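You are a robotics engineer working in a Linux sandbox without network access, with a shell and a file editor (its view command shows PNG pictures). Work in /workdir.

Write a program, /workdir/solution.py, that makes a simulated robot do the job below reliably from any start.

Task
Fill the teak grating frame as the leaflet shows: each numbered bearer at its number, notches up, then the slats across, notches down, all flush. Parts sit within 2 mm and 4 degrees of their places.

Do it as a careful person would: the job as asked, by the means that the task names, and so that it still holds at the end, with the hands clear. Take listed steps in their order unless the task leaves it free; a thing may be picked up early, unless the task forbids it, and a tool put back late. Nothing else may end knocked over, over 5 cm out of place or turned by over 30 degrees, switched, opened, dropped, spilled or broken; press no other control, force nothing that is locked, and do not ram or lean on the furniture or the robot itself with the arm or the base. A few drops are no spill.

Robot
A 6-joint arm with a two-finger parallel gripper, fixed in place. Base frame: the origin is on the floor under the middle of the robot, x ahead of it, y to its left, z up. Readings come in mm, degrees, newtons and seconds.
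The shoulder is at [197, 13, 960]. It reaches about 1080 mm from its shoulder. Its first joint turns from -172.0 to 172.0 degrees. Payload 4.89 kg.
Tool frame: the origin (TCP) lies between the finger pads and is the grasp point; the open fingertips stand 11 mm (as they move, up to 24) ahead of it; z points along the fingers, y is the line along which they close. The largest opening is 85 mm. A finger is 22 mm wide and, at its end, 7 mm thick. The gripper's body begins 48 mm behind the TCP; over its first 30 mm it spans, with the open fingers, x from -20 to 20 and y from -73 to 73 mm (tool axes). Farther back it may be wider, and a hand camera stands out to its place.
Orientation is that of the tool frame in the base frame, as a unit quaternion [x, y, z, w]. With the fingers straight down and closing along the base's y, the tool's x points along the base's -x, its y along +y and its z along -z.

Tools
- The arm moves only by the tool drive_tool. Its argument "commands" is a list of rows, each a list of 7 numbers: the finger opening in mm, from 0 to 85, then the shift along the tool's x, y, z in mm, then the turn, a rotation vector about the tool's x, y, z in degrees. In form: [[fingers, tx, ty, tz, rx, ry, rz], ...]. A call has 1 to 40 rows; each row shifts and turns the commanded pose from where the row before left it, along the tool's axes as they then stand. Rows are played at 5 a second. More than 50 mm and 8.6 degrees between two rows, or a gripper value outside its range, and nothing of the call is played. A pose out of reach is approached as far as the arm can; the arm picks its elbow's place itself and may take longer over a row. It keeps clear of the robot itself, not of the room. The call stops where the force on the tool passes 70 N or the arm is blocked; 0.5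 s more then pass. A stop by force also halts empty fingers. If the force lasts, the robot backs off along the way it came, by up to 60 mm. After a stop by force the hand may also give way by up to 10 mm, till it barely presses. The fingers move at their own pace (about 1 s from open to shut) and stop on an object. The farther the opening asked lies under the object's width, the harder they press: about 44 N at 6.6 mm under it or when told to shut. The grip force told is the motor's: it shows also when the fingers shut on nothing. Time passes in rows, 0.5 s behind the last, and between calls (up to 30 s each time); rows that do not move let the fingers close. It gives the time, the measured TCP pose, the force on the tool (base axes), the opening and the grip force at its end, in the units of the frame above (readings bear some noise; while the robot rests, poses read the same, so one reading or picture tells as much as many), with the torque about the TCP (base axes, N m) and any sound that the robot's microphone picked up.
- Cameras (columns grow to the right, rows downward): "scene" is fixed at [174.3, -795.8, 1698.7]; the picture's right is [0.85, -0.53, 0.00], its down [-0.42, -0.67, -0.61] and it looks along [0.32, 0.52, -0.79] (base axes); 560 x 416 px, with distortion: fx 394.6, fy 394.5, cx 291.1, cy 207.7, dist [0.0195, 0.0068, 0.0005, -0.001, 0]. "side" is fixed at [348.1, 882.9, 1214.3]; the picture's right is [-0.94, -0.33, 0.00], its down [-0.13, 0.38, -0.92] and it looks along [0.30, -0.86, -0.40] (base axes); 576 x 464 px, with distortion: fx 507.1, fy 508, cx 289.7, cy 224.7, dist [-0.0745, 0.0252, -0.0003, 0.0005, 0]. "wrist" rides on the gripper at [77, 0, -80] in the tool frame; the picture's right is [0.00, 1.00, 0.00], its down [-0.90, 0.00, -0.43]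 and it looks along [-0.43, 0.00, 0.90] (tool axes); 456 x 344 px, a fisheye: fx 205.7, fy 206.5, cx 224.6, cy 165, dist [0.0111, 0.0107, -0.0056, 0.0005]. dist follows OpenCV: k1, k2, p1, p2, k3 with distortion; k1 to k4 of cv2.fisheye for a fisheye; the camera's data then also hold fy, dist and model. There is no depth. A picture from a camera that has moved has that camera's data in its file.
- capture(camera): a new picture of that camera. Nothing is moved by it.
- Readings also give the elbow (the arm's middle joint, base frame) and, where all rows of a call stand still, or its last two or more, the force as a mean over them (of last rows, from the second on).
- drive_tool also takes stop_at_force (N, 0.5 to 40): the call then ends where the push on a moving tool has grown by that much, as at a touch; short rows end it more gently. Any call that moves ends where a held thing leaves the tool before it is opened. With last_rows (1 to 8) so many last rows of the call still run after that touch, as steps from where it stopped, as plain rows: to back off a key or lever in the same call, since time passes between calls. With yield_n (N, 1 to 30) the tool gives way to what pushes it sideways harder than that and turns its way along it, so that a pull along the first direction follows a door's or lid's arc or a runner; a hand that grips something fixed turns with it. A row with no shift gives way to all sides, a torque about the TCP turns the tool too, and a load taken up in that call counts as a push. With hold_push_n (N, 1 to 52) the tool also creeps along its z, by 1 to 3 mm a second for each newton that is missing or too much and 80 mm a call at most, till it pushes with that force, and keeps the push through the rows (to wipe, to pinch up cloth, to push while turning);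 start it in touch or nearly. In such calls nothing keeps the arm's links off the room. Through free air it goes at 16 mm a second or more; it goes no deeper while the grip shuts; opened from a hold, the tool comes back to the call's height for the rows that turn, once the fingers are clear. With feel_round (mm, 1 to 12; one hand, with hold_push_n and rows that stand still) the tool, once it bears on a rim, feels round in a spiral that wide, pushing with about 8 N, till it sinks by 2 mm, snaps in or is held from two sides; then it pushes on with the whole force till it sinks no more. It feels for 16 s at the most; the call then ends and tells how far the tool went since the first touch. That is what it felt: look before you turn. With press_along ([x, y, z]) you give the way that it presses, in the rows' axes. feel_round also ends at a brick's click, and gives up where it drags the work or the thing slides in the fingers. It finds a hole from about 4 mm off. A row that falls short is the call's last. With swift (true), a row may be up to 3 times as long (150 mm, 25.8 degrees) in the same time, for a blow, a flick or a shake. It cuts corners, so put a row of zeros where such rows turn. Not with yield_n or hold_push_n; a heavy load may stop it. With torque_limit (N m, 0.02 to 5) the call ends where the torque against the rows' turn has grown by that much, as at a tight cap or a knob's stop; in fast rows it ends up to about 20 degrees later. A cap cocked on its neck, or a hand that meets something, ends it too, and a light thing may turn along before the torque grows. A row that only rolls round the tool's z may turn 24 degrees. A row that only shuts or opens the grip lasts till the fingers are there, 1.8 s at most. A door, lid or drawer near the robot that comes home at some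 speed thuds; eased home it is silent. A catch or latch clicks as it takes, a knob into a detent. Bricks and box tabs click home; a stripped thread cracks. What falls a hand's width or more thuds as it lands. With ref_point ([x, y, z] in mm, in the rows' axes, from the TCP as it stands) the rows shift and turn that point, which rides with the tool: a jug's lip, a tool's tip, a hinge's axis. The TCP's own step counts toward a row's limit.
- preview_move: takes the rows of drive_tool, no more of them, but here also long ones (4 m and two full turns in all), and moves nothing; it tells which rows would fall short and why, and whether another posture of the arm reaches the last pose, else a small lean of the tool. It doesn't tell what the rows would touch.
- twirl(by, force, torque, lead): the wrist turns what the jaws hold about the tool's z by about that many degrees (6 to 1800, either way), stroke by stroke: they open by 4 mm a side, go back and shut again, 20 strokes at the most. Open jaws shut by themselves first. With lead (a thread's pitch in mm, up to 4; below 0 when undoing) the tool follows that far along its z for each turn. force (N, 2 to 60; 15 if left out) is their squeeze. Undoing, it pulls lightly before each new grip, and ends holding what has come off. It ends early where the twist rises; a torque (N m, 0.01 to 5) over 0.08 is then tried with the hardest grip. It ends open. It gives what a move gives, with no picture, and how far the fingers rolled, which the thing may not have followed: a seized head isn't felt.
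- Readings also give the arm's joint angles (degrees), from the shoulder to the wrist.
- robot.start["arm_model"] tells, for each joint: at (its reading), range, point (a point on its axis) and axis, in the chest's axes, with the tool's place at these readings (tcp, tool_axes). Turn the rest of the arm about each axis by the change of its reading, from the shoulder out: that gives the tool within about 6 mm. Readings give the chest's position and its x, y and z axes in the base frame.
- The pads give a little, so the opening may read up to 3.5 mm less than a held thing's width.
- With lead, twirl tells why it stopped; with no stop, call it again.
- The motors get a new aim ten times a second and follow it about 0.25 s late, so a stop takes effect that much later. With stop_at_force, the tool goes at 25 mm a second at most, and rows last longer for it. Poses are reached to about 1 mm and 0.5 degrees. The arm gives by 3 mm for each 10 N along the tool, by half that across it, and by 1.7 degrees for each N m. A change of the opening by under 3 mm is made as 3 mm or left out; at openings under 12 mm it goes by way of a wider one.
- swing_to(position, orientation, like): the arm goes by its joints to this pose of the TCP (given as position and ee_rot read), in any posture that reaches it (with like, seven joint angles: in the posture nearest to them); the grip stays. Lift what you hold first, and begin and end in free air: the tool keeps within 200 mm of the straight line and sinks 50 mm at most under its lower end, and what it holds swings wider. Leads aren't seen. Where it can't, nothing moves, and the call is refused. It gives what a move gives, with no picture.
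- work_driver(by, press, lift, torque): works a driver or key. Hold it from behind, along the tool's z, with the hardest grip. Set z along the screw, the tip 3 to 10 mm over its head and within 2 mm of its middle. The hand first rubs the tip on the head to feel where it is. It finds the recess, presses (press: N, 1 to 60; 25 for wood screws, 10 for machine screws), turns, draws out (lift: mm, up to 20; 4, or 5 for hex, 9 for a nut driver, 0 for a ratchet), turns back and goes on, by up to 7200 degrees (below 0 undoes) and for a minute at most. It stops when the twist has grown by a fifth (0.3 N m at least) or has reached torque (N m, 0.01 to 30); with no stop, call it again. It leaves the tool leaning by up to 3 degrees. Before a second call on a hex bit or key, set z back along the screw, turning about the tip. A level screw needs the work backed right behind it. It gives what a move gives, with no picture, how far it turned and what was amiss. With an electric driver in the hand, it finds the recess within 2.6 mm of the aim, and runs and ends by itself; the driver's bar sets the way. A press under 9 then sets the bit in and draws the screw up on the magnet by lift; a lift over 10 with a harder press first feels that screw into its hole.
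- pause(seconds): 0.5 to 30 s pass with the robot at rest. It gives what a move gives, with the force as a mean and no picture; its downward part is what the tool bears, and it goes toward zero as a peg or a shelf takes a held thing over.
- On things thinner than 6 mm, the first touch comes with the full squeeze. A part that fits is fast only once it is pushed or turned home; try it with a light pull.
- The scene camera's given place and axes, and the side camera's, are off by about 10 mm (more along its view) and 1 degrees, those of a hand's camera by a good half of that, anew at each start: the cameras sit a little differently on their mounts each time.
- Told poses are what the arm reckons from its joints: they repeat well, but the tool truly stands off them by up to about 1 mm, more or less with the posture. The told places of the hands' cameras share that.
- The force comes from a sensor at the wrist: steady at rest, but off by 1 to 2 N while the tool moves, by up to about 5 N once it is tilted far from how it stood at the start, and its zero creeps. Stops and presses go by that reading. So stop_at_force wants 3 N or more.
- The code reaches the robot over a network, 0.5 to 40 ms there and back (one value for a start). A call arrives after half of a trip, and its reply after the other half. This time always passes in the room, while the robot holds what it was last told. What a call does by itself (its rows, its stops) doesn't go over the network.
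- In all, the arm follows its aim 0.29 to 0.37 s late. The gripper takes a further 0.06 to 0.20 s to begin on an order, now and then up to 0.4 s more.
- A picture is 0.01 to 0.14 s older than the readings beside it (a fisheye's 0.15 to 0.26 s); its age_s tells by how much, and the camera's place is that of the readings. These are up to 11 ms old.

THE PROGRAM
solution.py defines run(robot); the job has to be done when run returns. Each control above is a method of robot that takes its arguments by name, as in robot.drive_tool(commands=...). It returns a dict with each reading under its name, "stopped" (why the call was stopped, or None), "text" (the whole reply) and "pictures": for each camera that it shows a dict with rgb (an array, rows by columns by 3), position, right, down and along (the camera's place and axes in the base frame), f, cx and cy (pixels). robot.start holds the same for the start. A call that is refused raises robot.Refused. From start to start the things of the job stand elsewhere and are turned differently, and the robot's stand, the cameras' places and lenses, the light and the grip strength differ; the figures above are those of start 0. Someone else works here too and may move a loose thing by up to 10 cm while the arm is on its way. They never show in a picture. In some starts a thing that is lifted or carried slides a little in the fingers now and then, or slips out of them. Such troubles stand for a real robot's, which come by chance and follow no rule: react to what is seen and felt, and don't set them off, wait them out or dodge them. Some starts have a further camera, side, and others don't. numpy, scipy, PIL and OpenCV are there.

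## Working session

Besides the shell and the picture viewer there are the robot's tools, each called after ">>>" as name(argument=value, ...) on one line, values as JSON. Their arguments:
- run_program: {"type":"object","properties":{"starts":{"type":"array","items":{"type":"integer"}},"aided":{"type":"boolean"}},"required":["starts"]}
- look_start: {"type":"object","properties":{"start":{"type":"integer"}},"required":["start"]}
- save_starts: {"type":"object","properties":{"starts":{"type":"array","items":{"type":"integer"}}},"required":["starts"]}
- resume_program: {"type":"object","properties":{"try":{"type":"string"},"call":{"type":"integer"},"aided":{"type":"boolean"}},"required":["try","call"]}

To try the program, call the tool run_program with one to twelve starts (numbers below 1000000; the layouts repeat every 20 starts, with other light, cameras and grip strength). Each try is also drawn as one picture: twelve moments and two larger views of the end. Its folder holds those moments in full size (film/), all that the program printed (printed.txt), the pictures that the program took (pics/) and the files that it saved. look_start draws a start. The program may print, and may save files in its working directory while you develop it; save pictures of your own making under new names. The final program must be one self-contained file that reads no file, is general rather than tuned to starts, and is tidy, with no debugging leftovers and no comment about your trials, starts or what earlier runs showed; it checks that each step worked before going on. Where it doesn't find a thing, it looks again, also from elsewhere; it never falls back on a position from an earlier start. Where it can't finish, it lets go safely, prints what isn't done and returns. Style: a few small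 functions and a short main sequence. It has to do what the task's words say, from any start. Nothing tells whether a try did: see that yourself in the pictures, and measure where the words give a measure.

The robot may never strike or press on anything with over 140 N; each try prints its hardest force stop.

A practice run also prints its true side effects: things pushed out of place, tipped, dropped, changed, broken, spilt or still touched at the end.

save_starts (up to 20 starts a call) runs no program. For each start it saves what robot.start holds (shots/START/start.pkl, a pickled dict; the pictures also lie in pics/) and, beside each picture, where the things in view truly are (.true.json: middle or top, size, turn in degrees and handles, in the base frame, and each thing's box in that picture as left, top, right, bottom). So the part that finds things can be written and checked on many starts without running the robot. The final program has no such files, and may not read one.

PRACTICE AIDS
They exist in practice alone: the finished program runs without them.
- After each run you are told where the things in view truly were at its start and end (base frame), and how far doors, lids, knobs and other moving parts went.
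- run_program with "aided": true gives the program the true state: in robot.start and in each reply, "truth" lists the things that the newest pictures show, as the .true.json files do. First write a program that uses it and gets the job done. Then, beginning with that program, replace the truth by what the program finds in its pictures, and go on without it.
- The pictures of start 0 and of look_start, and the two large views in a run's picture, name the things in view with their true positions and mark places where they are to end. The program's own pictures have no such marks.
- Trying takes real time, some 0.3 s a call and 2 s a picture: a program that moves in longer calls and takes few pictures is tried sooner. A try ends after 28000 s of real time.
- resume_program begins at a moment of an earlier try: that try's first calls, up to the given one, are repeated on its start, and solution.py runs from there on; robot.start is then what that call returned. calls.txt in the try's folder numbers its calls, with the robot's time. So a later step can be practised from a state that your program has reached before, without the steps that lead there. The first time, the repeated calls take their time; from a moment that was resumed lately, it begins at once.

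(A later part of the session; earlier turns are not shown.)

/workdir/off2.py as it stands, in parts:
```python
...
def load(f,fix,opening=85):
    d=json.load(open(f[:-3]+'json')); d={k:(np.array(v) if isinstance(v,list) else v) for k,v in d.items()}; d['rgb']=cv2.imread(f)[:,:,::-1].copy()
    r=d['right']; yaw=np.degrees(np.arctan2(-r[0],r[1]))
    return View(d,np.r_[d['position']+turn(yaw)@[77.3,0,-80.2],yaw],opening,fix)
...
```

View /workdir/v/ends.png

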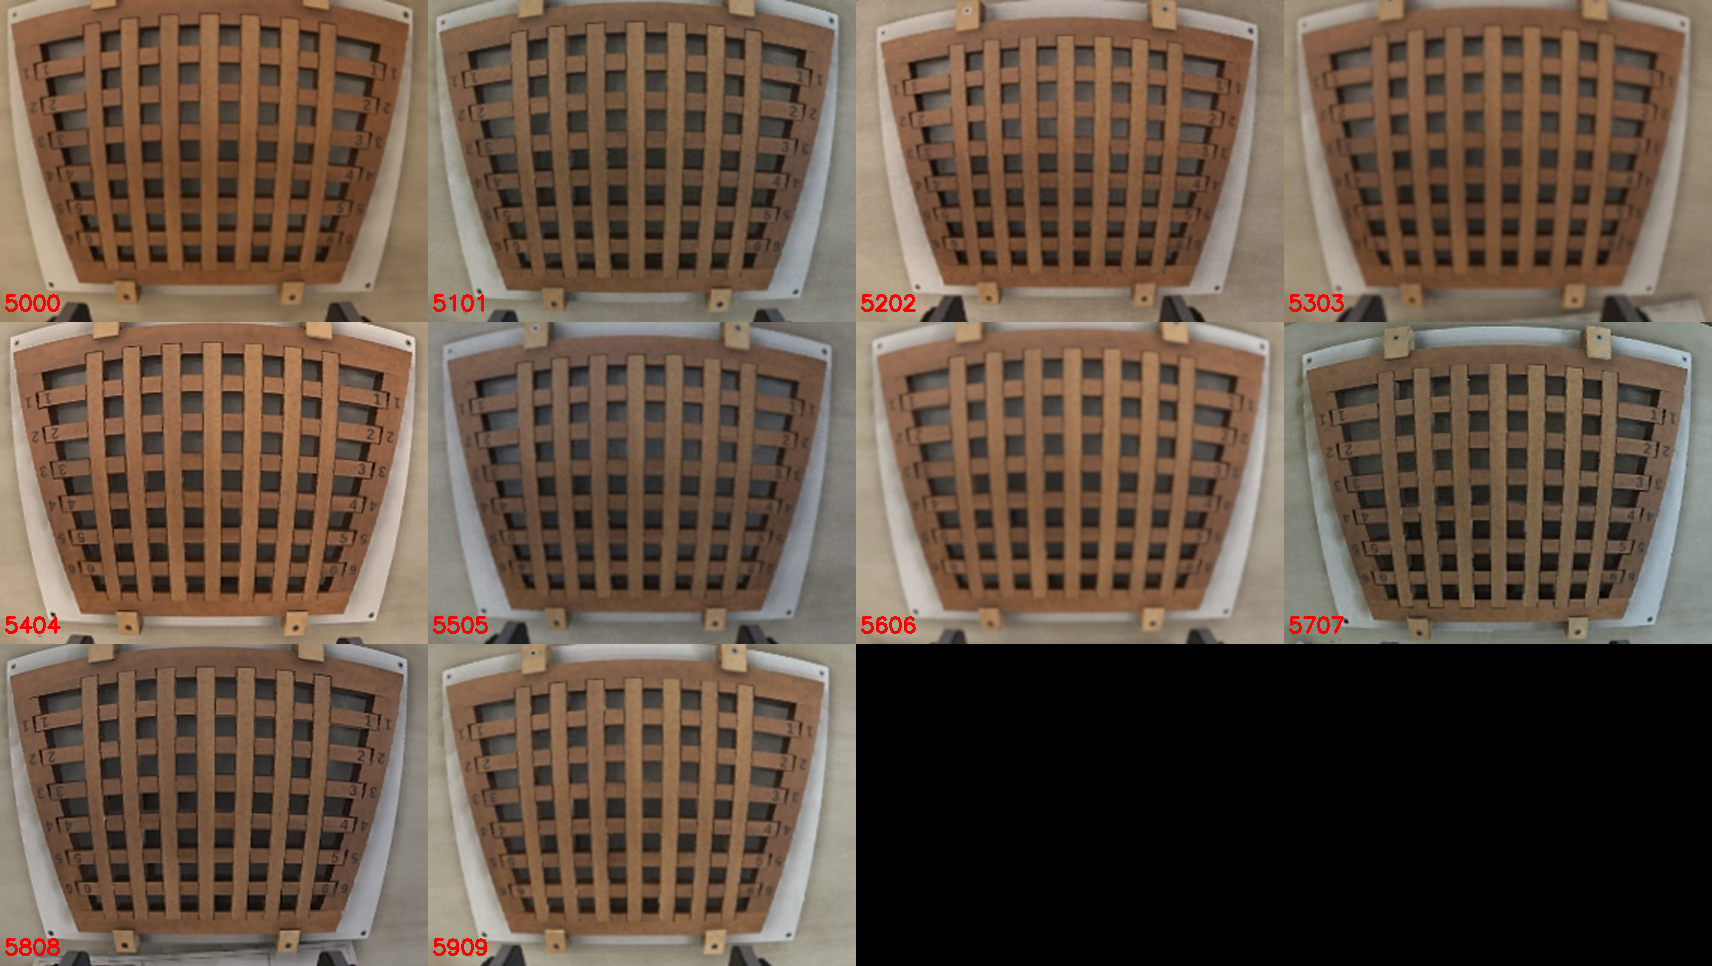

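>>> run_program(starts=[6010,6111,6212,6313,6414,6515,6616,6717,6818,6919], aided=false)

```text
start 6010: the program ran to its end; ended at 601 s after 372 calls; force stops 0; side effects: none; picture: runs/045_start6010/film.png
truly, at the start (base frame, mm): grating bearer middle [660.0, 333.0, 749.0], turned -1.0 degrees; grating bearer middle [769.0, 487.0, 749.0], turned -9.0 degrees; grating bearer middle [688.0, 239.0, 749.0], turned 4.0 degrees; grating bearer middle [648.0, 369.0, 749.0], turned -1.0 degrees; grating bearer middle [692.0, 288.0, 749.0], turned -1.0 degrees; grating bearer middle [592.0, 423.0, 749.0], turned -1.0 degrees; grating slat middle [697.0, -237.0, 749.0], turned -3.0 degrees; grating slat middle [723.0, -285.0, 749.0], turned 1.0 degrees; grating slat middle [657.0, -320.0, 749.0], turned 0.0 degrees; grating slat middle [676.0, -363.0, 749.0], turned 2.0 degrees; grating slat middle [658.0, -400.0, 749.0], turned 0.0 degrees; grating slat middle [646.0, -477.0, 749.0], turned 6.0 degrees; grating slat middle [647.0, -575.0, 749.0], turned 160.0 degrees
truly, at the end (base frame, mm): grating bearer middle [567.0, 0.0, 758.0], turned 90.0 degrees; grating bearer middle [601.0, 0.0, 758.0], turned 90.0 degrees; grating bearer middle [635.0, -1.0, 758.0], turned 90.0 degrees; grating bearer middle [669.0, 0.0, 758.0], turned 90.0 degrees; grating bearer middle [703.0, 0.0, 758.0], turned 90.0 degrees; grating bearer middle [737.0, 0.0, 758.0], turned 90.0 degrees; grating slat middle [652.0, 101.0, 758.0], turned 0.0 degrees; grating slat middle [652.0, 68.0, 758.0], turned 0.0 degrees; grating slat middle [652.0, 34.0, 758.0], turned 0.0 degrees; grating slat middle [652.0, 0.0, 758.0], turned 0.0 degrees; grating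 slat middle [652.0, -34.0, 758.0], turned 0.0 degrees; grating slat middle [652.0, -69.0, 758.0], turned 0.0 degrees; grating slat middle [652.0, -102.0, 758.0], turned 180.0 degrees; leaflet middle [1053.0, -63.0, 873.0], turned -88.0 degrees

start 6111: the program ran to its end; ended at 571 s after 374 calls; force stops 0; side effects: none; picture: runs/045_start6111/film.png
truly, at the start (base frame, mm): grating bearer middle [729.0, 322.0, 749.0], turned -179.0 degrees; grating bearer middle [620.0, 502.0, 749.0], turned 15.0 degrees; grating bearer middle [668.0, 226.0, 749.0], turned 0.0 degrees; grating bearer middle [666.0, 367.0, 749.0], turned 0.0 degrees; grating bearer middle [686.0, 271.0, 749.0], turned 1.0 degrees; grating bearer middle [619.0, 411.0, 749.0], turned 6.0 degrees; grating slat middle [806.0, -230.0, 749.0], turned 175.0 degrees; grating slat middle [670.0, -277.0, 749.0], turned 1.0 degrees; grating slat middle [623.0, -320.0, 749.0], turned -1.0 degrees; grating slat middle [604.0, -354.0, 749.0], turned 180.0 degrees; grating slat middle [670.0, -400.0, 749.0], turned 4.0 degrees; grating slat middle [647.0, -454.0, 749.0], turned -4.0 degrees; grating slat middle [630.0, -504.0, 749.0], turned 176.0 degrees
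truly, at the end (base frame, mm): grating bearer middle [567.0, 0.0, 758.0], turned -90.0 degrees; grating bearer middle [601.0, 0.0, 758.0], turned 90.0 degrees; grating bearer middle [635.0, 0.0, 758.0], turned 90.0 degrees; grating bearer middle [669.0, 0.0, 758.0], turned 90.0 degrees; grating bearer middle [703.0, 0.0, 758.0], turned 90.0 degrees; grating bearer middle [737.0, 0.0, 758.0], turned 90.0 degrees; grating slat middle [652.0, 102.0, 758.0], turned 180.0 degrees; grating slat middle [652.0, 68.0, 758.0], turned 0.0 degrees; grating slat middle [652.0, 34.0, 758.0], turned 0.0 degrees; grating slat middle [652.0, 0.0, 758.0], turned -180.0 degrees; grating slat middle [652.0, -34.0, 758.0], turned 0.0 degrees; grating slat middle [652.0, -68.0, 758.0], turned 0.0 degrees; grating slat middle [652.0, -102.0, 758.0], turned -180.0 degrees; leaflet middle [1047.0, 3.0, 873.0], turned -92.0 degrees

start 6212: the program ran to its end; ended at 573 s after 368 calls; force stops 0; side effects: none; picture: runs/045_start6212/film.png
truly, at the start (base frame, mm): grating bearer middle [601.0, 271.0, 749.0], turned -1.0 degrees; grating bearer middle [684.0, 478.0, 749.0], turned -165.0 degrees; grating bearer middle [598.0, 185.0, 749.0], turned 7.0 degrees; grating bearer middle [593.0, 316.0, 749.0], turned -4.0 degrees; grating bearer middle [602.0, 233.0, 749.0], turned 0.0 degrees; grating bearer middle [592.0, 375.0, 749.0], turned 0.0 degrees; grating slat middle [565.0, -282.0, 749.0], turned -7.0 degrees; grating slat middle [610.0, -338.0, 749.0], turned 0.0 degrees; grating slat middle [599.0, -373.0, 749.0], turned -1.0 degrees; grating slat middle [608.0, -408.0, 749.0], turned -1.0 degrees; grating slat middle [608.0, -450.0, 749.0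], turned 0.0 degrees; grating slat middle [661.0, -499.0, 749.0], turned 8.0 degrees; grating slat middle [596.0, -597.0, 749.0], turned -11.0 degrees
truly, at the end (base frame, mm): grating bearer middle [517.0, -50.0, 758.0], turned 90.0 degrees; grating bearer middle [551.0, -50.0, 758.0], turned -90.0 degrees; grating bearer middle [585.0, -51.0, 758.0], turned 90.0 degrees; grating bearer middle [619.0, -50.0, 758.0], turned 90.0 degrees; grating bearer middle [653.0, -50.0, 758.0], turned 90.0 degrees; grating bearer middle [687.0, -50.0, 758.0], turned 90.0 degrees; grating slat middle [602.0, 52.0, 758.0], turned 0.0 degrees; grating slat middle [602.0, 18.0, 758.0], turned 0.0 degrees; grating slat middle [602.0, -16.0, 758.0], turned 0.0 degrees; grating slat middle [602.0, -50.0, 758.0], turned 0.0 degrees; grating slat middle [602.0, -84.0, 758.0], turned 0.0 degrees; grating slat middle [602.0, -118.0, 758.0], turned 0.0 degrees; grating slat middle [602.0, -152.0, 758.0], turned 0.0 degrees; leaflet middle [934.0, -162.0, 873.0], turned -78.0 degrees

start 6313: the program ran to its end; ended at 673 s after 437 calls; force stops 0; side effects: none; picture: runs/045_start6313/film.png
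truly, at the start (base frame, mm): grating bearer middle [652.0, 276.0, 749.0], turned 0.0 degrees; grating bearer middle [691.0, 428.0, 749.0], turned 7.0 degrees; grating bearer middle [712.0, 203.0, 749.0], turned 0.0 degrees; grating bearer middle [655.0, 317.0, 749.0], turned -2.0 degrees; grating bearer middle [604.0, 241.0, 749.0], turned -1.0 degrees; grating bearer middle [671.0, 359.0, 749.0], turned -2.0 degrees; grating slat middle [660.0, -300.0, 749.0], turned 0.0 degrees; grating slat middle [658.0, -330.0, 749.0], turned 0.0 degrees; grating slat middle [669.0, -375.0, 749.0], turned -1.0 degrees; grating slat middle [652.0, -414.0, 749.0], turned 0.0 degrees; grating slat middle [658.0, -450.0, 749.0], turned 0.0 degrees; grating slat middle [704.0, -514.0, 749.0], turned 1.0 degrees; grating slat middle [736.0, -589.0, 749.0], turned -178.0 degrees
truly, at the end (base frame, mm): grating bearer middle [567.0, -50.0, 758.0], turned 90.0 degrees; grating bearer middle [601.0, -50.0, 758.0], turned 90.0 degrees; grating bearer middle [635.0, -50.0, 758.0], turned 90.0 degrees; grating bearer middle [669.0, -50.0, 758.0], turned 90.0 degrees; grating bearer middle [703.0, -50.0, 758.0], turned 90.0 degrees; grating bearer middle [737.0, -50.0, 758.0], turned 90.0 degrees; grating slat middle [652.0, 52.0, 758.0], turned 0.0 degrees; grating slat middle [652.0, 18.0, 758.0], turned 0.0 degrees; grating slat middle [652.0, -16.0, 758.0], turned 0.0 degrees; grating slat middle [652.0, -50.0, 758.0], turned 0.0 degrees; grating slat middle [652.0, -84.0, 758.0], turned 0.0 degrees; grating slat middle [652.0, -118.0, 758.0], turned 0.0 degrees; grating slat middle [652.0, -152.0, 758.0], turned -180.0 degrees; leaflet middle [1002.0, -39.0, 873.0], turned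 -82.0 degrees

start 6414: the program ran to its end; ended at 652 s after 401 calls; force stops 0; side effects: none; picture: runs/045_start6414/film.png
truly, at the start (base frame, mm): grating bearer middle [758.0, 432.0, 749.0], turned -1.0 degrees; grating bearer middle [780.0, 594.0, 749.0], turned -10.0 degrees; grating bearer middle [739.0, 326.0, 749.0], turned -3.0 degrees; grating bearer middle [830.0, 470.0, 749.0], turned 1.0 degrees; grating bearer middle [709.0, 376.0, 749.0], turned -5.0 degrees; grating bearer middle [744.0, 528.0, 749.0], turned 4.0 degrees; grating slat middle [804.0, -132.0, 749.0], turned -9.0 degrees; grating slat middle [758.0, -180.0, 749.0], turned 0.0 degrees; grating slat middle [751.0, -226.0, 749.0], turned 0.0 degrees; grating slat middle [821.0, -269.0, 749.0], turned 180.0 degrees; grating slat middle [767.0, -328.0, 749.0], turned 2.0 degrees; grating slat middle [938.0, -404.0, 749.0], turned 179.0 degrees; grating slat middle [698.0, -497.0, 749.0], turned -180.0 degrees
truly, at the end (base frame, mm): grating bearer middle [667.0, 100.0, 758.0], turned 90.0 degrees; grating bearer middle [701.0, 100.0, 758.0], turned 90.0 degrees; grating bearer middle [735.0, 100.0, 758.0], turned 90.0 degrees; grating bearer middle [769.0, 100.0, 758.0], turned 90.0 degrees; grating bearer middle [803.0, 100.0, 758.0], turned 90.0 degrees; grating bearer middle [837.0, 100.0, 758.0], turned 90.0 degrees; grating slat middle [752.0, 202.0, 758.0], turned 0.0 degrees; grating slat middle [752.0, 168.0, 758.0], turned 0.0 degrees; grating slat middle [752.0, 134.0, 758.0], turned 0.0 degrees; grating slat middle [752.0, 100.0, 758.0], turned -180.0 degrees; grating slat middle [752.0, 66.0, 758.0], turned 0.0 degrees; grating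 slat middle [752.0, 32.0, 758.0], turned -180.0 degrees; grating slat middle [752.0, -2.0, 758.0], turned 180.0 degrees; leaflet middle [1083.0, 154.0, 873.0], turned -108.0 degrees

start 6515: the program ran to its end; ended at 866 s after 487 calls; force stops 0; side effects: none; picture: runs/045_start6515/film.png
truly, at the start (base frame, mm): grating bearer middle [614.0, 321.0, 749.0], turned 2.0 degrees; grating bearer middle [640.0, 485.0, 749.0], turned -175.0 degrees; grating bearer middle [591.0, 236.0, 749.0], turned 1.0 degrees; grating bearer middle [634.0, 366.0, 749.0], turned 0.0 degrees; grating bearer middle [602.0, 283.0, 749.0], turned 0.0 degrees; grating bearer middle [615.0, 411.0, 749.0], turned -3.0 degrees; grating slat middle [610.0, -232.0, 749.0], turned 8.0 degrees; grating slat middle [654.0, -281.0, 749.0], turned 1.0 degrees; grating slat middle [616.0, -321.0, 749.0], turned 3.0 degrees; grating slat middle [592.0, -360.0, 749.0], turned 0.0 degrees; grating slat middle [609.0, -393.0, 749.0], turned 2.0 degrees; grating slat middle [613.0, -469.0, 749.0], turned 1.0 degrees; grating slat middle [641.0, -569.0, 749.0], turned -146.0 degrees
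truly, at the end (base frame, mm): grating bearer middle [517.0, 0.0, 758.0], turned 90.0 degrees; grating bearer middle [551.0, 0.0, 758.0], turned -90.0 degrees; grating bearer middle [585.0, 0.0, 758.0], turned 90.0 degrees; grating bearer middle [619.0, 0.0, 758.0], turned 90.0 degrees; grating bearer middle [653.0, 0.0, 758.0], turned 90.0 degrees; grating bearer middle [687.0, 0.0, 758.0], turned 90.0 degrees; grating slat middle [602.0, 68.0, 758.0], turned 0.0 degrees; grating slat middle [602.0, 102.0, 758.0], turned 0.0 degrees; grating slat middle [602.0, 34.0, 758.0], turned 0.0 degrees; grating slat middle [602.0, 0.0, 758.0], turned 0.0 degrees; grating slat middle [602.0, -34.0, 758.0], turned 0.0 degrees; grating slat middle [602.0, -68.0, 758.0], turned 0.0 degrees; grating slat middle [602.0, -102.0, 758.0], turned -180.0 degrees; leaflet middle [952.0, 59.0, 873.0], turned -74.0 degrees

start 6616: the program ran to its end; ended at 1290 s after 689 calls; force stops 0; side effects: none; picture: runs/045_start6616/film.png
truly, at the start (base frame, mm): grating bearer middle [725.0, 417.0, 749.0], turned 0.0 degrees; grating bearer middle [801.0, 574.0, 749.0], turned 173.0 degrees; grating bearer middle [687.0, 340.0, 749.0], turned -1.0 degrees; grating bearer middle [702.0, 461.0, 749.0], turned 5.0 degrees; grating bearer middle [702.0, 383.0, 749.0], turned 0.0 degrees; grating bearer middle [719.0, 509.0, 749.0], turned 0.0 degrees; grating slat middle [695.0, -117.0, 749.0], turned 2.0 degrees; grating slat middle [680.0, -172.0, 749.0], turned 7.0 degrees; grating slat middle [767.0, -219.0, 749.0], turned 0.0 degrees; grating slat middle [644.0, -257.0, 749.0], turned 1.0 degrees; grating slat middle [679.0, -296.0, 749.0], turned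 -1.0 degrees; grating slat middle [693.0, -341.0, 749.0], turned 2.0 degrees; grating slat middle [646.0, -454.0, 749.0], turned -174.0 degrees
truly, at the end (base frame, mm): grating bearer middle [617.0, 101.0, 758.0], turned 90.0 degrees; grating bearer middle [651.0, 100.0, 758.0], turned -90.0 degrees; grating bearer middle [685.0, 101.0, 758.0], turned 90.0 degrees; grating bearer middle [719.0, 101.0, 758.0], turned 90.0 degrees; grating bearer middle [753.0, 101.0, 758.0], turned 90.0 degrees; grating bearer middle [787.0, 101.0, 758.0], turned 90.0 degrees; grating slat middle [719.0, -82.0, 756.0], turned 6.0 degrees; grating slat middle [680.0, -172.0, 749.0], turned 7.0 degrees; grating slat middle [767.0, -219.0, 749.0], turned 0.0 degrees; grating slat middle [644.0, -257.0, 749.0], turned 1.0 degrees; grating slat middle [679.0, -296.0, 749.0], turned -1.0 degrees; grating slat middle [693.0, -341.0, 749.0], turned 2.0 degrees; grating slat middle [646.0, -454.0, 749.0], turned -174.0 degrees
Stopped: a bar would not go in
Not in the frame: slat 1, slat 2, slat 3, slat 4, slat 5, slat 6, slat 7

start 6717: the program ran to its end; ended at 591 s after 369 calls; force stops 0; side effects: none; picture: runs/045_start6717/film.png
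truly, at the start (base frame, mm): grating bearer middle [619.0, 279.0, 749.0], turned -1.0 degrees; grating bearer middle [641.0, 411.0, 749.0], turned -2.0 degrees; grating bearer middle [655.0, 186.0, 749.0], turned 1.0 degrees; grating bearer middle [647.0, 322.0, 749.0], turned -4.0 degrees; grating bearer middle [603.0, 234.0, 749.0], turned -1.0 degrees; grating bearer middle [645.0, 371.0, 749.0], turned -1.0 degrees; grating slat middle [687.0, -272.0, 749.0], turned -2.0 degrees; grating slat middle [616.0, -329.0, 749.0], turned -3.0 degrees; grating slat middle [647.0, -370.0, 749.0], turned 1.0 degrees; grating slat middle [655.0, -413.0, 749.0], turned 3.0 degrees; grating slat middle [658.0, -450.0, 749.0], turned 0.0 degrees; grating slat middle [655.0, -483.0, 749.0], turned -1.0 degrees; grating slat middle [621.0, -622.0, 749.0], turned 117.0 degrees
truly, at the end (base frame, mm): grating bearer middle [567.0, -50.0, 758.0], turned 90.0 degrees; grating bearer middle [601.0, -50.0, 758.0], turned 90.0 degrees; grating bearer middle [635.0, -50.0, 758.0], turned 90.0 degrees; grating bearer middle [669.0, -50.0, 758.0], turned 90.0 degrees; grating bearer middle [703.0, -50.0, 758.0], turned 90.0 degrees; grating bearer middle [737.0, -50.0, 758.0], turned 90.0 degrees; grating slat middle [652.0, 52.0, 758.0], turned 0.0 degrees; grating slat middle [652.0, 18.0, 758.0], turned 0.0 degrees; grating slat middle [652.0, -16.0, 758.0], turned 0.0 degrees; grating slat middle [652.0, -50.0, 758.0], turned 0.0 degrees; grating slat middle [652.0, -84.0, 758.0], turned 0.0 degrees; grating slat middle [652.0, -118.0, 758.0], turned 0.0 degrees; grating slat middle [652.0, -152.0, 758.0], turned 180.0 degrees; leaflet middle [971.0, 75.0, 873.0], turned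 -99.0 degrees

start 6818: the program ran to its end; ended at 709 s after 450 calls; force stops 0; side effects: none; picture: runs/045_start6818/film.png
truly, at the start (base frame, mm): grating bearer middle [720.0, 383.0, 749.0], turned 0.0 degrees; grating bearer middle [777.0, 549.0, 749.0], turned 10.0 degrees; grating bearer middle [668.0, 274.0, 749.0], turned 4.0 degrees; grating bearer middle [702.0, 419.0, 749.0], turned 0.0 degrees; grating bearer middle [696.0, 325.0, 749.0], turned 0.0 degrees; grating bearer middle [697.0, 481.0, 749.0], turned 1.0 degrees; grating slat middle [669.0, -186.0, 749.0], turned 2.0 degrees; grating slat middle [738.0, -234.0, 749.0], turned -179.0 degrees; grating slat middle [700.0, -270.0, 749.0], turned 0.0 degrees; grating slat middle [652.0, -310.0, 749.0], turned -2.0 degrees; grating slat middle [687.0, -349.0, 749.0], turned -3.0 degrees; grating slat middle [694.0, -398.0, 749.0], turned -1.0 degrees; grating slat middle [660.0, -450.0, 749.0], turned 2.0 degrees
truly, at the end (base frame, mm): grating bearer middle [617.0, 50.0, 758.0], turned 90.0 degrees; grating bearer middle [651.0, 50.0, 758.0], turned 90.0 degrees; grating bearer middle [685.0, 49.0, 758.0], turned 90.0 degrees; grating bearer middle [719.0, 50.0, 758.0], turned 90.0 degrees; grating bearer middle [753.0, 50.0, 758.0], turned 90.0 degrees; grating bearer middle [787.0, 50.0, 758.0], turned 90.0 degrees; grating slat middle [703.0, 152.0, 758.0], turned 0.0 degrees; grating slat middle [702.0, 118.0, 758.0], turned -180.0 degrees; grating slat middle [702.0, 84.0, 758.0], turned 0.0 degrees; grating slat middle [702.0, 50.0, 758.0], turned 0.0 degrees; grating slat middle [702.0, 15.0, 758.0], turned 0.0 degrees; grating slat middle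 [702.0, -19.0, 758.0], turned 0.0 degrees; grating slat middle [702.0, -52.0, 758.0], turned 0.0 degrees; leaflet middle [1033.0, 60.0, 873.0], turned -78.0 degrees

start 6919: the program ran to its end; ended at 1773 s after 1321 calls; force stops 0; side effects: none; picture: runs/045_start6919/film.png
truly, at the start (base frame, mm): grating bearer middle [685.0, 378.0, 749.0], turned -1.0 degrees; grating bearer middle [629.0, 555.0, 749.0], turned -4.0 degrees; grating bearer middle [698.0, 286.0, 749.0], turned 5.0 degrees; grating bearer middle [637.0, 414.0, 749.0], turned 1.0 degrees; grating bearer middle [629.0, 334.0, 749.0], turned 1.0 degrees; grating bearer middle [709.0, 503.0, 749.0], turned 3.0 degrees; grating slat middle [604.0, -188.0, 749.0], turned 1.0 degrees; grating slat middle [717.0, -224.0, 749.0], turned -1.0 degrees; grating slat middle [720.0, -267.0, 749.0], turned -178.0 degrees; grating slat middle [643.0, -305.0, 749.0], turned 0.0 degrees; grating slat middle [687.0, -351.0, 749.0], turned -1.0 degrees; grating slat middle [658.0, -398.0, 749.0], turned 1.0 degrees; grating slat middle [609.0, -543.0, 749.0], turned -20.0 degrees
truly, at the end (base frame, mm): grating bearer middle [636.0, 367.0, 749.0], turned -1.0 degrees; grating bearer middle [629.0, 555.0, 749.0], turned -4.0 degrees; grating bearer middle [698.0, 286.0, 749.0], turned 5.0 degrees; grating bearer middle [637.0, 414.0, 749.0], turned 1.0 degrees; grating bearer middle [629.0, 334.0, 749.0], turned 1.0 degrees; grating bearer middle [709.0, 503.0, 749.0], turned 3.0 degrees; grating slat middle [604.0, -188.0, 749.0], turned 1.0 degrees; grating slat middle [717.0, -224.0, 749.0], turned -1.0 degrees; grating slat middle [720.0, -267.0, 749.0], turned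 -178.0 degrees; grating slat middle [643.0, -305.0, 749.0], turned 0.0 degrees; grating slat middle [687.0, -351.0, 749.0], turned -1.0 degrees; grating slat middle [658.0, -398.0, 749.0], turned 1.0 degrees; grating slat middle [609.0, -543.0, 749.0], turned -20.0 degrees
Stopped: a bar would not go in
Not in the frame: bearer 1, bearer 2, bearer 3, bearer 4, bearer 5, bearer 6, slat 1, slat 2, slat 3, slat 4, slat 5, slat 6, slat 7
```

View /workdir/runs/045_start6616/film.png

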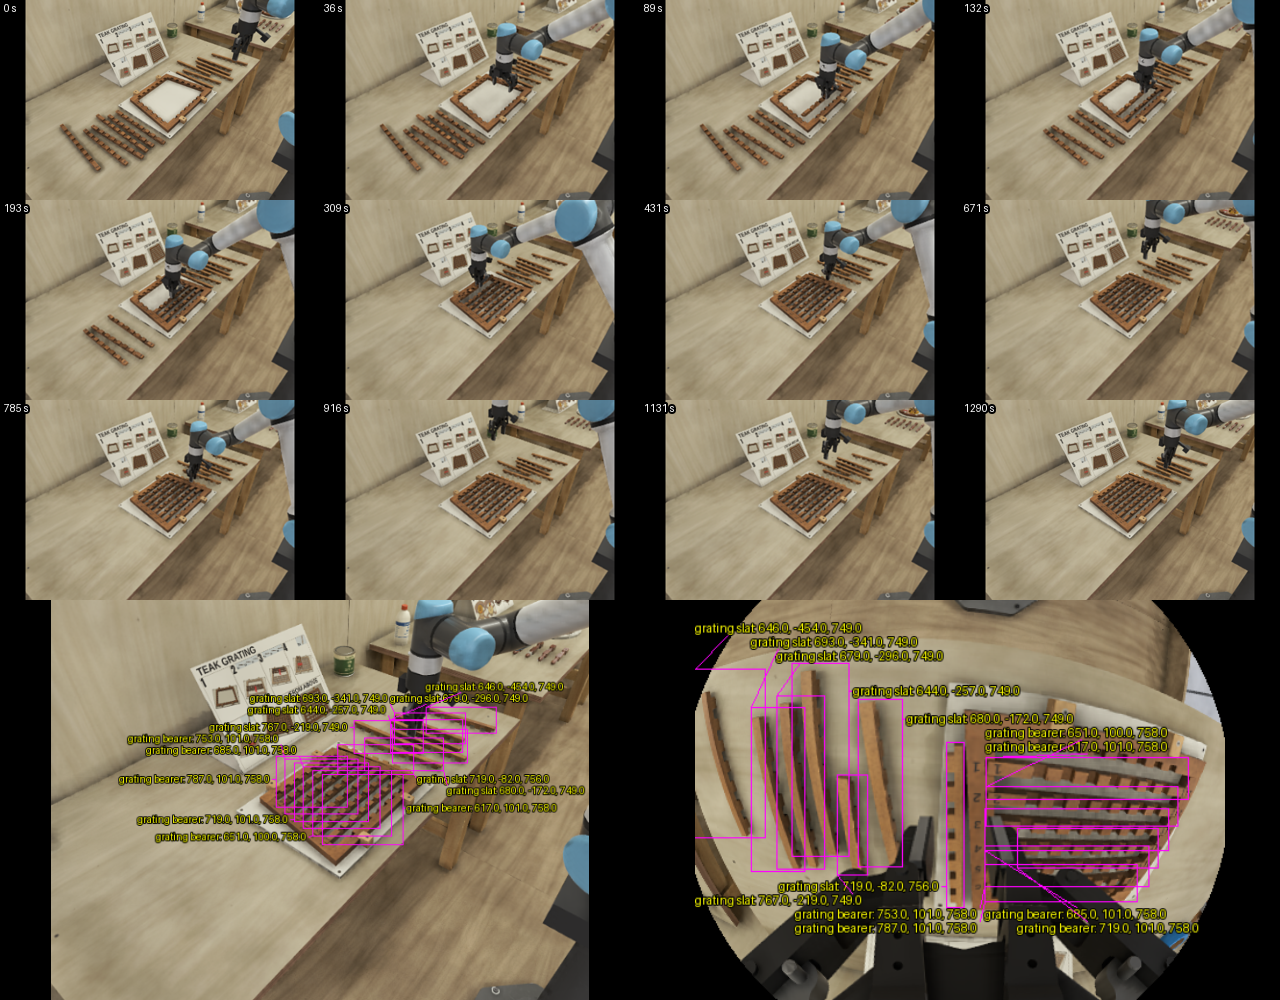

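View /workdir/runs/045_start6919/film.png

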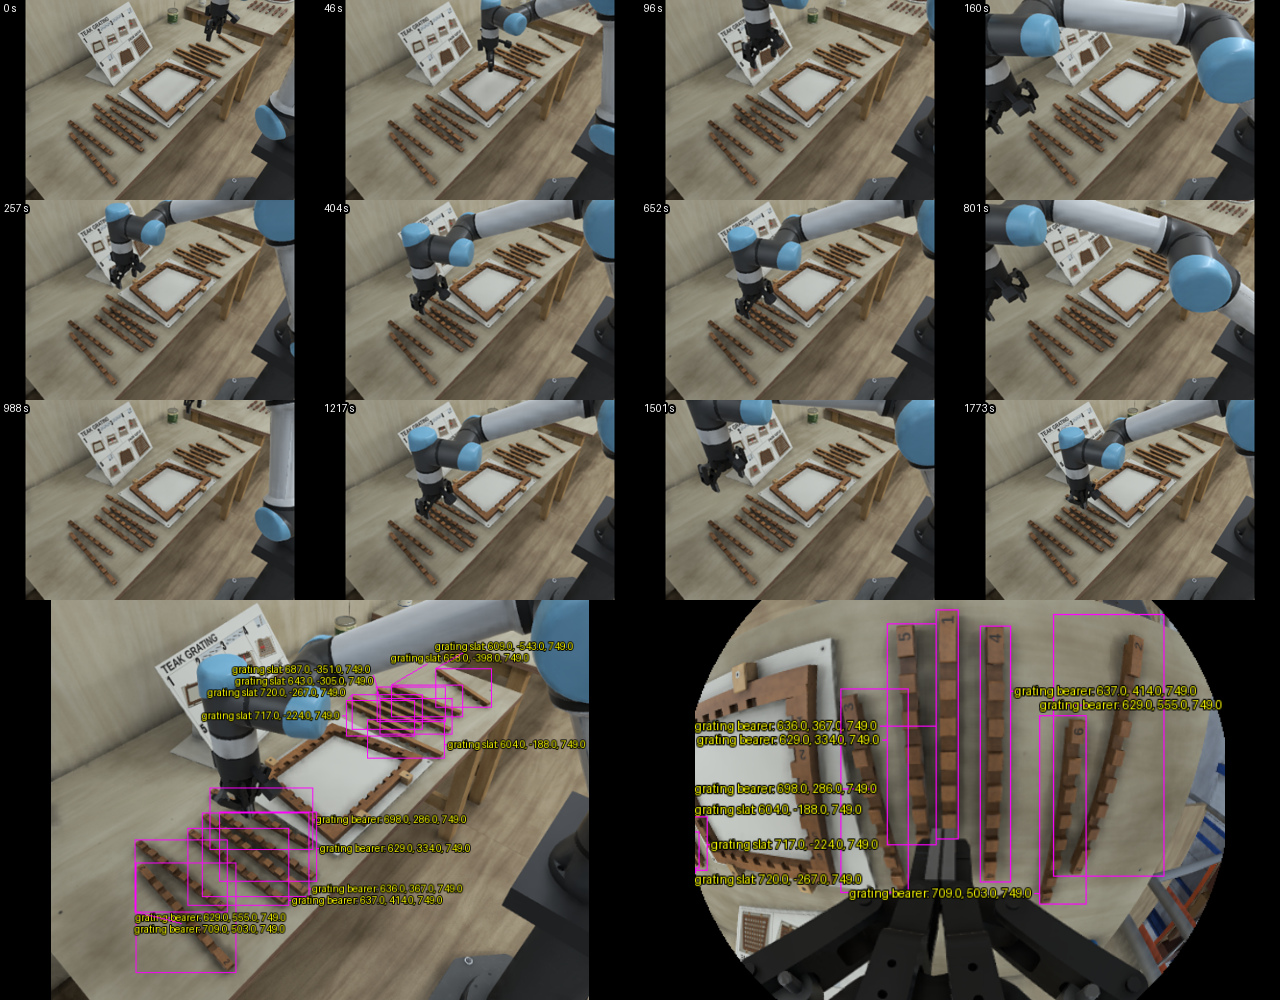

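```bash
cd /workdir && cat off3.py; cat off2.py | head -60; cat sheet.py; cat > /tmp/zs.py <<'E'
import glob,json,sys,os
fs=sorted(glob.glob(f'runs/{sys.argv[1]}/pics/*wrist.json'),key=lambda f:int(os.path.basename(f).split('_')[0]))
print(' | '.join('%s %d,%d,%d'%(os.path.basename(f).split('_')[0],*(lambda p:(p[0],p[1],p[2]-847))(json.load(open(f))['position'])) for f in fs[int(sys.argv[2]):int(sys.argv[3])]))
E
python3 /tmp/zs.py 045_start6616 30 90; echo; python3 /tmp/zs.py 045_start6919 0 90
```

```text
from off2 import *
def setup(run):
    P=pics(run); fix=np.zeros(6); V=[];pales=[]
    for f in P[1:]:
        v=load(f,fix); v.name=f.split('/')[-1][:3]; pales.append(v.pale); v.pale=np.median(pales); V.append(v)
    edges=frame_edges(); frame=spot_frame(V[0])
    g=[frame+[dx,0,dz,0] for dx in (0,8,-8) for dz in range(-36,37,12)]
    frame,_=max([fit([V[1]],lambda p:placed(edges,p),x,30,(9,6,4,3,2)) for x in g],key=lambda r:r[1])
    fix[3:]=V[1].axes.inv().apply([0,0,767-frame[2]]); frame[2]=767
    def model(n): fix[:]=n[4:]; return placed(edges,n[:4])
    for k in range(3,11):
        n,s=fit(V[1:k],model,np.r_[frame,fix],[5,5,.001,1,.5,.5,.5,5,5,5],(7,4,2,1.5)); frame=n[:4]
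    return frame,V
def ripple(bar,view):
    colours = view.sample(view.project(points_from(bar.pose, grid(2.5 * PITCH, 4, 1))))
    shade = np.log(np.maximum(colours, 8))
    wave = np.exp(2j * np.pi * np.arange(len(shade)) / PITCH) / len(shade)
    return np.median(abs(np.einsum("xyc,x->yc", shade - shade.mean(axis=0), wave)).mean(axis=1))
if __name__=='__main__':
    frame,V=setup('030_start423'); print(frame)
    for v in V:
        h=v.place[2]-847
        if 150<h<175 and 150<int(v.name)<310:
            bars=find_bars([v],frame,v.hand,270,270)
            print(v.name,v.hand,[(b.pose.round(1).tolist(),round(b.length,1),round(ripple(b,v),3)) for b in bars if b.distance(v.hand[:3])<30])
    print(BEARER_LENGTHS)
import glob,json
import numpy as np, cv2
from final import *
np.set_printoptions(suppress=True,precision=1,linewidth=200)
def load(f,fix,opening=85):
    d=json.load(open(f[:-3]+'json')); d={k:(np.array(v) if isinstance(v,list) else v) for k,v in d.items()}; d['rgb']=cv2.imread(f)[:,:,::-1].copy()
    r=d['right']; yaw=np.degrees(np.arctan2(-r[0],r[1]))
    return View(d,np.r_[d['position']+turn(yaw)@[77.3,0,-80.2],yaw],opening,fix)
def pics(run): return sorted(glob.glob(f'runs/{run}/pics/*wrist.png'),key=lambda p:int(p.split('/')[-1].split('_')[0]))
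def calib(run):
    c=[l for l in open(f'runs/{run}/log.txt') if l.startswith('calib')][-1]; return np.array(eval(c[6:c.index(']')+1]))
def arr(l,k=0):
    import re
    return np.array(eval(re.findall(r'\[[^\]]*\]',l)[k]))
def replay(run):
    P=pics(run); n=calib(run); V={};v=None;pales=[]
    for l in open(f'runs/{run}/log.txt'):
        if l.startswith('view'):
            k=int(l.split()[1]); v=load(P[k],n[4:],float(l.split()[-1])); v.lines=[]; V[k]=v; pales.append(v.pale); v.pale=np.median(pales)
        elif v is not None: v.lines.append(l)
    return n,V
import sys,cv2,numpy as np
def sheet(files,out,cols=3,sc=1.0):
    ims=[]
    for f in files:
        im=cv2.imread(f) if isinstance(f,str) else f
        if sc!=1: im=cv2.resize(im,None,fx=sc,fy=sc,interpolation=cv2.INTER_CUBIC)
        im=im.copy()
        if isinstance(f,str): cv2.putText(im,f.split('/')[-1][:-4],(3,14),0,0.5,(0,255,255),1)
        ims.append(im)
    h=max(i.shape[0] for i in ims); w=max(i.shape[1] for i in ims)
    ims=[cv2.copyMakeBorder(i,0,h-i.shape[0],0,w-i.shape[1],0) for i in ims]
    while len(ims)%cols: ims.append(np.zeros_like(ims[0]))
    cv2.imwrite(out,np.vstack([np.hstack(ims[i:i+cols]) for i in range(0,len(ims),cols)]))
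if __name__=='__main__':
    sheet(sys.argv[4:],sys.argv[1],int(sys.argv[2]),float(sys.argv[3]))
189 607,385,24 | 198 752,8,46 | 214 631,511,160 | 218 624,511,24 | 226 785,7,44 | 241 607,-112,160 | 244 590,-118,34 | 252 625,-36,239 | 256 639,-84,159 | 259 639,-85,119 | 271 640,-86,239 | 274 641,-84,158 | 278 638,-86,120 | 290 638,-86,239 | 293 643,-85,159 | 296 639,-86,120 | 312 602,-88,239 | 316 638,-85,160 | 319 639,-85,119 | 335 672,-82,239 | 338 639,-85,159 | 341 639,-86,120 | 357 568,-93,239 | 361 635,-85,159 | 364 641,-86,120 | 380 712,-81,239 | 383 637,-85,160 | 386 638,-86,119 | 402 533,-94,240 | 405 640,-84,159 | 409 638,-87,120 | 424 744,-77,240 | 428 640,-85,159 | 431 638,-86,119 | 447 637,-83,239 | 450 638,-85,159 | 453 642,-86,120 | 469 642,-85,239 | 472 639,-85,160 | 475 639,-85,119 | 491 607,-87,239 | 494 638,-85,160 | 497 643,-85,119 | 513 677,-83,239 | 516 644,-85,161 | 519 639,-86,119 | 535 571,-90,239 | 538 639,-86,160 | 541 642,-85,120 | 557 714,-79,240 | 560 638,-86,159 | 563 638,-86,119 | 578 534,-95,239 | 582 638,-85,160 | 585 642,-85,120 | 600 748,-76,239 | 603 636,-87,160 | 606 642,-84,119 | 622 642,-85,239 | 625 638,-85,159

000 467,-135,237 | 004 573,1,318 | 009 673,0,319 | 013 573,299,317 | 018 573,-300,317 | 022 602,40,238 | 031 543,114,79 | 034 545,-26,80 | 038 585,82,128 | 042 598,-3,130 | 045 712,-6,78 | 049 593,-48,79 | 052 651,-26,50 | 056 546,49,55 | 060 567,603,286 | 063 577,459,289 | 067 576,309,289 | 071 574,-210,288 | 074 575,-360,288 | 078 574,-510,290 | 082 566,601,290 | 085 575,459,288 | 089 576,310,289 | 093 575,-210,288 | 096 575,-360,289 | 100 574,-510,289 | 104 600,378,160 | 107 559,560,158 | 111 643,499,160 | 114 596,573,289 | 118 636,459,289 | 121 636,310,289 | 125 637,-210,288 | 128 634,-360,290 | 131 633,-510,288 | 135 586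,558,159 | 138 683,501,160 | 141 691,375,161 | 145 515,609,288 | 148 517,460,289 | 151 515,308,288 | 155 517,-210,290 | 158 515,-360,290 | 161 515,-510,289 | 165 596,378,160 | 168 611,277,160 | 171 550,410,160 | 174 615,380,160 | 178 615,380,239 | 181 540,410,159 | 185 519,340,119 | 193 598,375,160 | 196 569,602,290 | 200 576,459,289 | 203 576,309,289 | 206 574,-209,290 | 209 575,-359,290 | 213 574,-510,288 | 216 545,367,161 | 219 543,560,160 | 223 610,276,160 | 226 566,365,160 | 229 598,572,290 | 232 636,460,289 | 235 635,310,288 | 239 637,-210,288 | 242 635,-360,288 | 245 634,-510,289 | 249 584,558,155 | 252 665,282,159 | 255 589,331,160 | 258 609,278,160 | 261 516,609,288 | 265 515,460,289 | 268 516,310,289 | 271 514,-210,290 | 274 515,-360,289 | 277 515,-509,288 | 281 549,367,162 | 284 610,278,160 | 287 541,559,160 | 290 566,366,161 | 293 565,365,238 | 297 564,546,160 | 300 538,563,119 | 308 525,560,160 | 311 568,603,289 | 314 576,460,289 | 317 576,309,289 | 320 576,-209,289
```

```bash
cd /workdir && P=runs/045_start6616/pics; python3 sheet.py v/a.png 3 1.2 $P/244_wrist.png $P/252_wrist.png $P/259_wrist.png $P/278_wrist.png $P/296_wrist.png $P/625_wrist.png; sed -n 241,320p runs/045_start6616/calls.txt | tr '\n' ';'
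P=runs/045_start6919/pics; python3 sheet.py v/b.png 3 1.2 $P/004_wrist.png $P/063_wrist.png $P/067_wrist.png $P/104_wrist.png $P/165_wrist.png $P/216_wrist.png
```

```text
241 391.9 s drive_tool;242 397.2 s drive_tool;243 398.5 s drive_tool;244 399.6 s drive_tool;245 401.2 s drive_tool;246 402.9 s drive_tool;247 404.0 s drive_tool;248 405.3 s drive_tool;249 407.3 s drive_tool;250 408.4 s drive_tool;251 408.4 s capture;252 413.1 s drive_tool;253 414.2 s drive_tool;254 414.2 s capture;255 419.0 s drive_tool;256 420.1 s drive_tool;257 420.1 s capture;258 425.2 s drive_tool;259 430.6 s drive_tool;260 431.9 s drive_tool;261 433.1 s drive_tool;262 434.2 s drive_tool;263 439.8 s drive_tool;264 441.0 s drive_tool;265 442.1 s drive_tool;266 443.8 s drive_tool;267 445.5 s drive_tool;268 446.6 s drive_tool;269 447.8 s drive_tool;270 449.9 s drive_tool;271 450.9 s drive_tool;272 451.0 s capture;273 455.9 s drive_tool;274 457.0 s drive_tool;275 457.0 s capture;276 461.8 s drive_tool;277 462.9 s drive_tool;278 462.9 s capture;279 467.9 s drive_tool;280 473.2 s drive_tool;281 474.5 s drive_tool;282 475.8 s drive_tool;283 476.8 s drive_tool;284 482.2 s drive_tool;285 483.4 s drive_tool;286 484.5 s drive_tool;287 486.2 s drive_tool;288 487.8 s drive_tool;289 488.9 s drive_tool;290 490.2 s drive_tool;291 492.2 s drive_tool;292 493.3 s drive_tool;293 493.3 s capture;294 498.2 s drive_tool;295 499.3 s drive_tool;296 499.3 s capture;297 504.1 s drive_tool;298 505.1 s drive_tool;299 505.2 s capture;300 509.8 s drive_tool;301 515.2 s drive_tool;302 516.5 s drive_tool;303 517.7 s drive_tool;304 519.0 s drive_tool;305 524.4 s drive_tool;306 525.6 s drive_tool;307 526.7 s drive_tool;308 528.4 s drive_tool;309 530.1 s drive_tool;310 531.1 s drive_tool;311 532.4 s drive_tool;312 534.5 s drive_tool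;313 535.5 s drive_tool;314 535.5 s capture;315 540.5 s drive_tool;316 541.5 s drive_tool;317 541.5 s capture;318 546.5 s drive_tool;319 547.5 s drive_tool;320 547.5 s capture;
```

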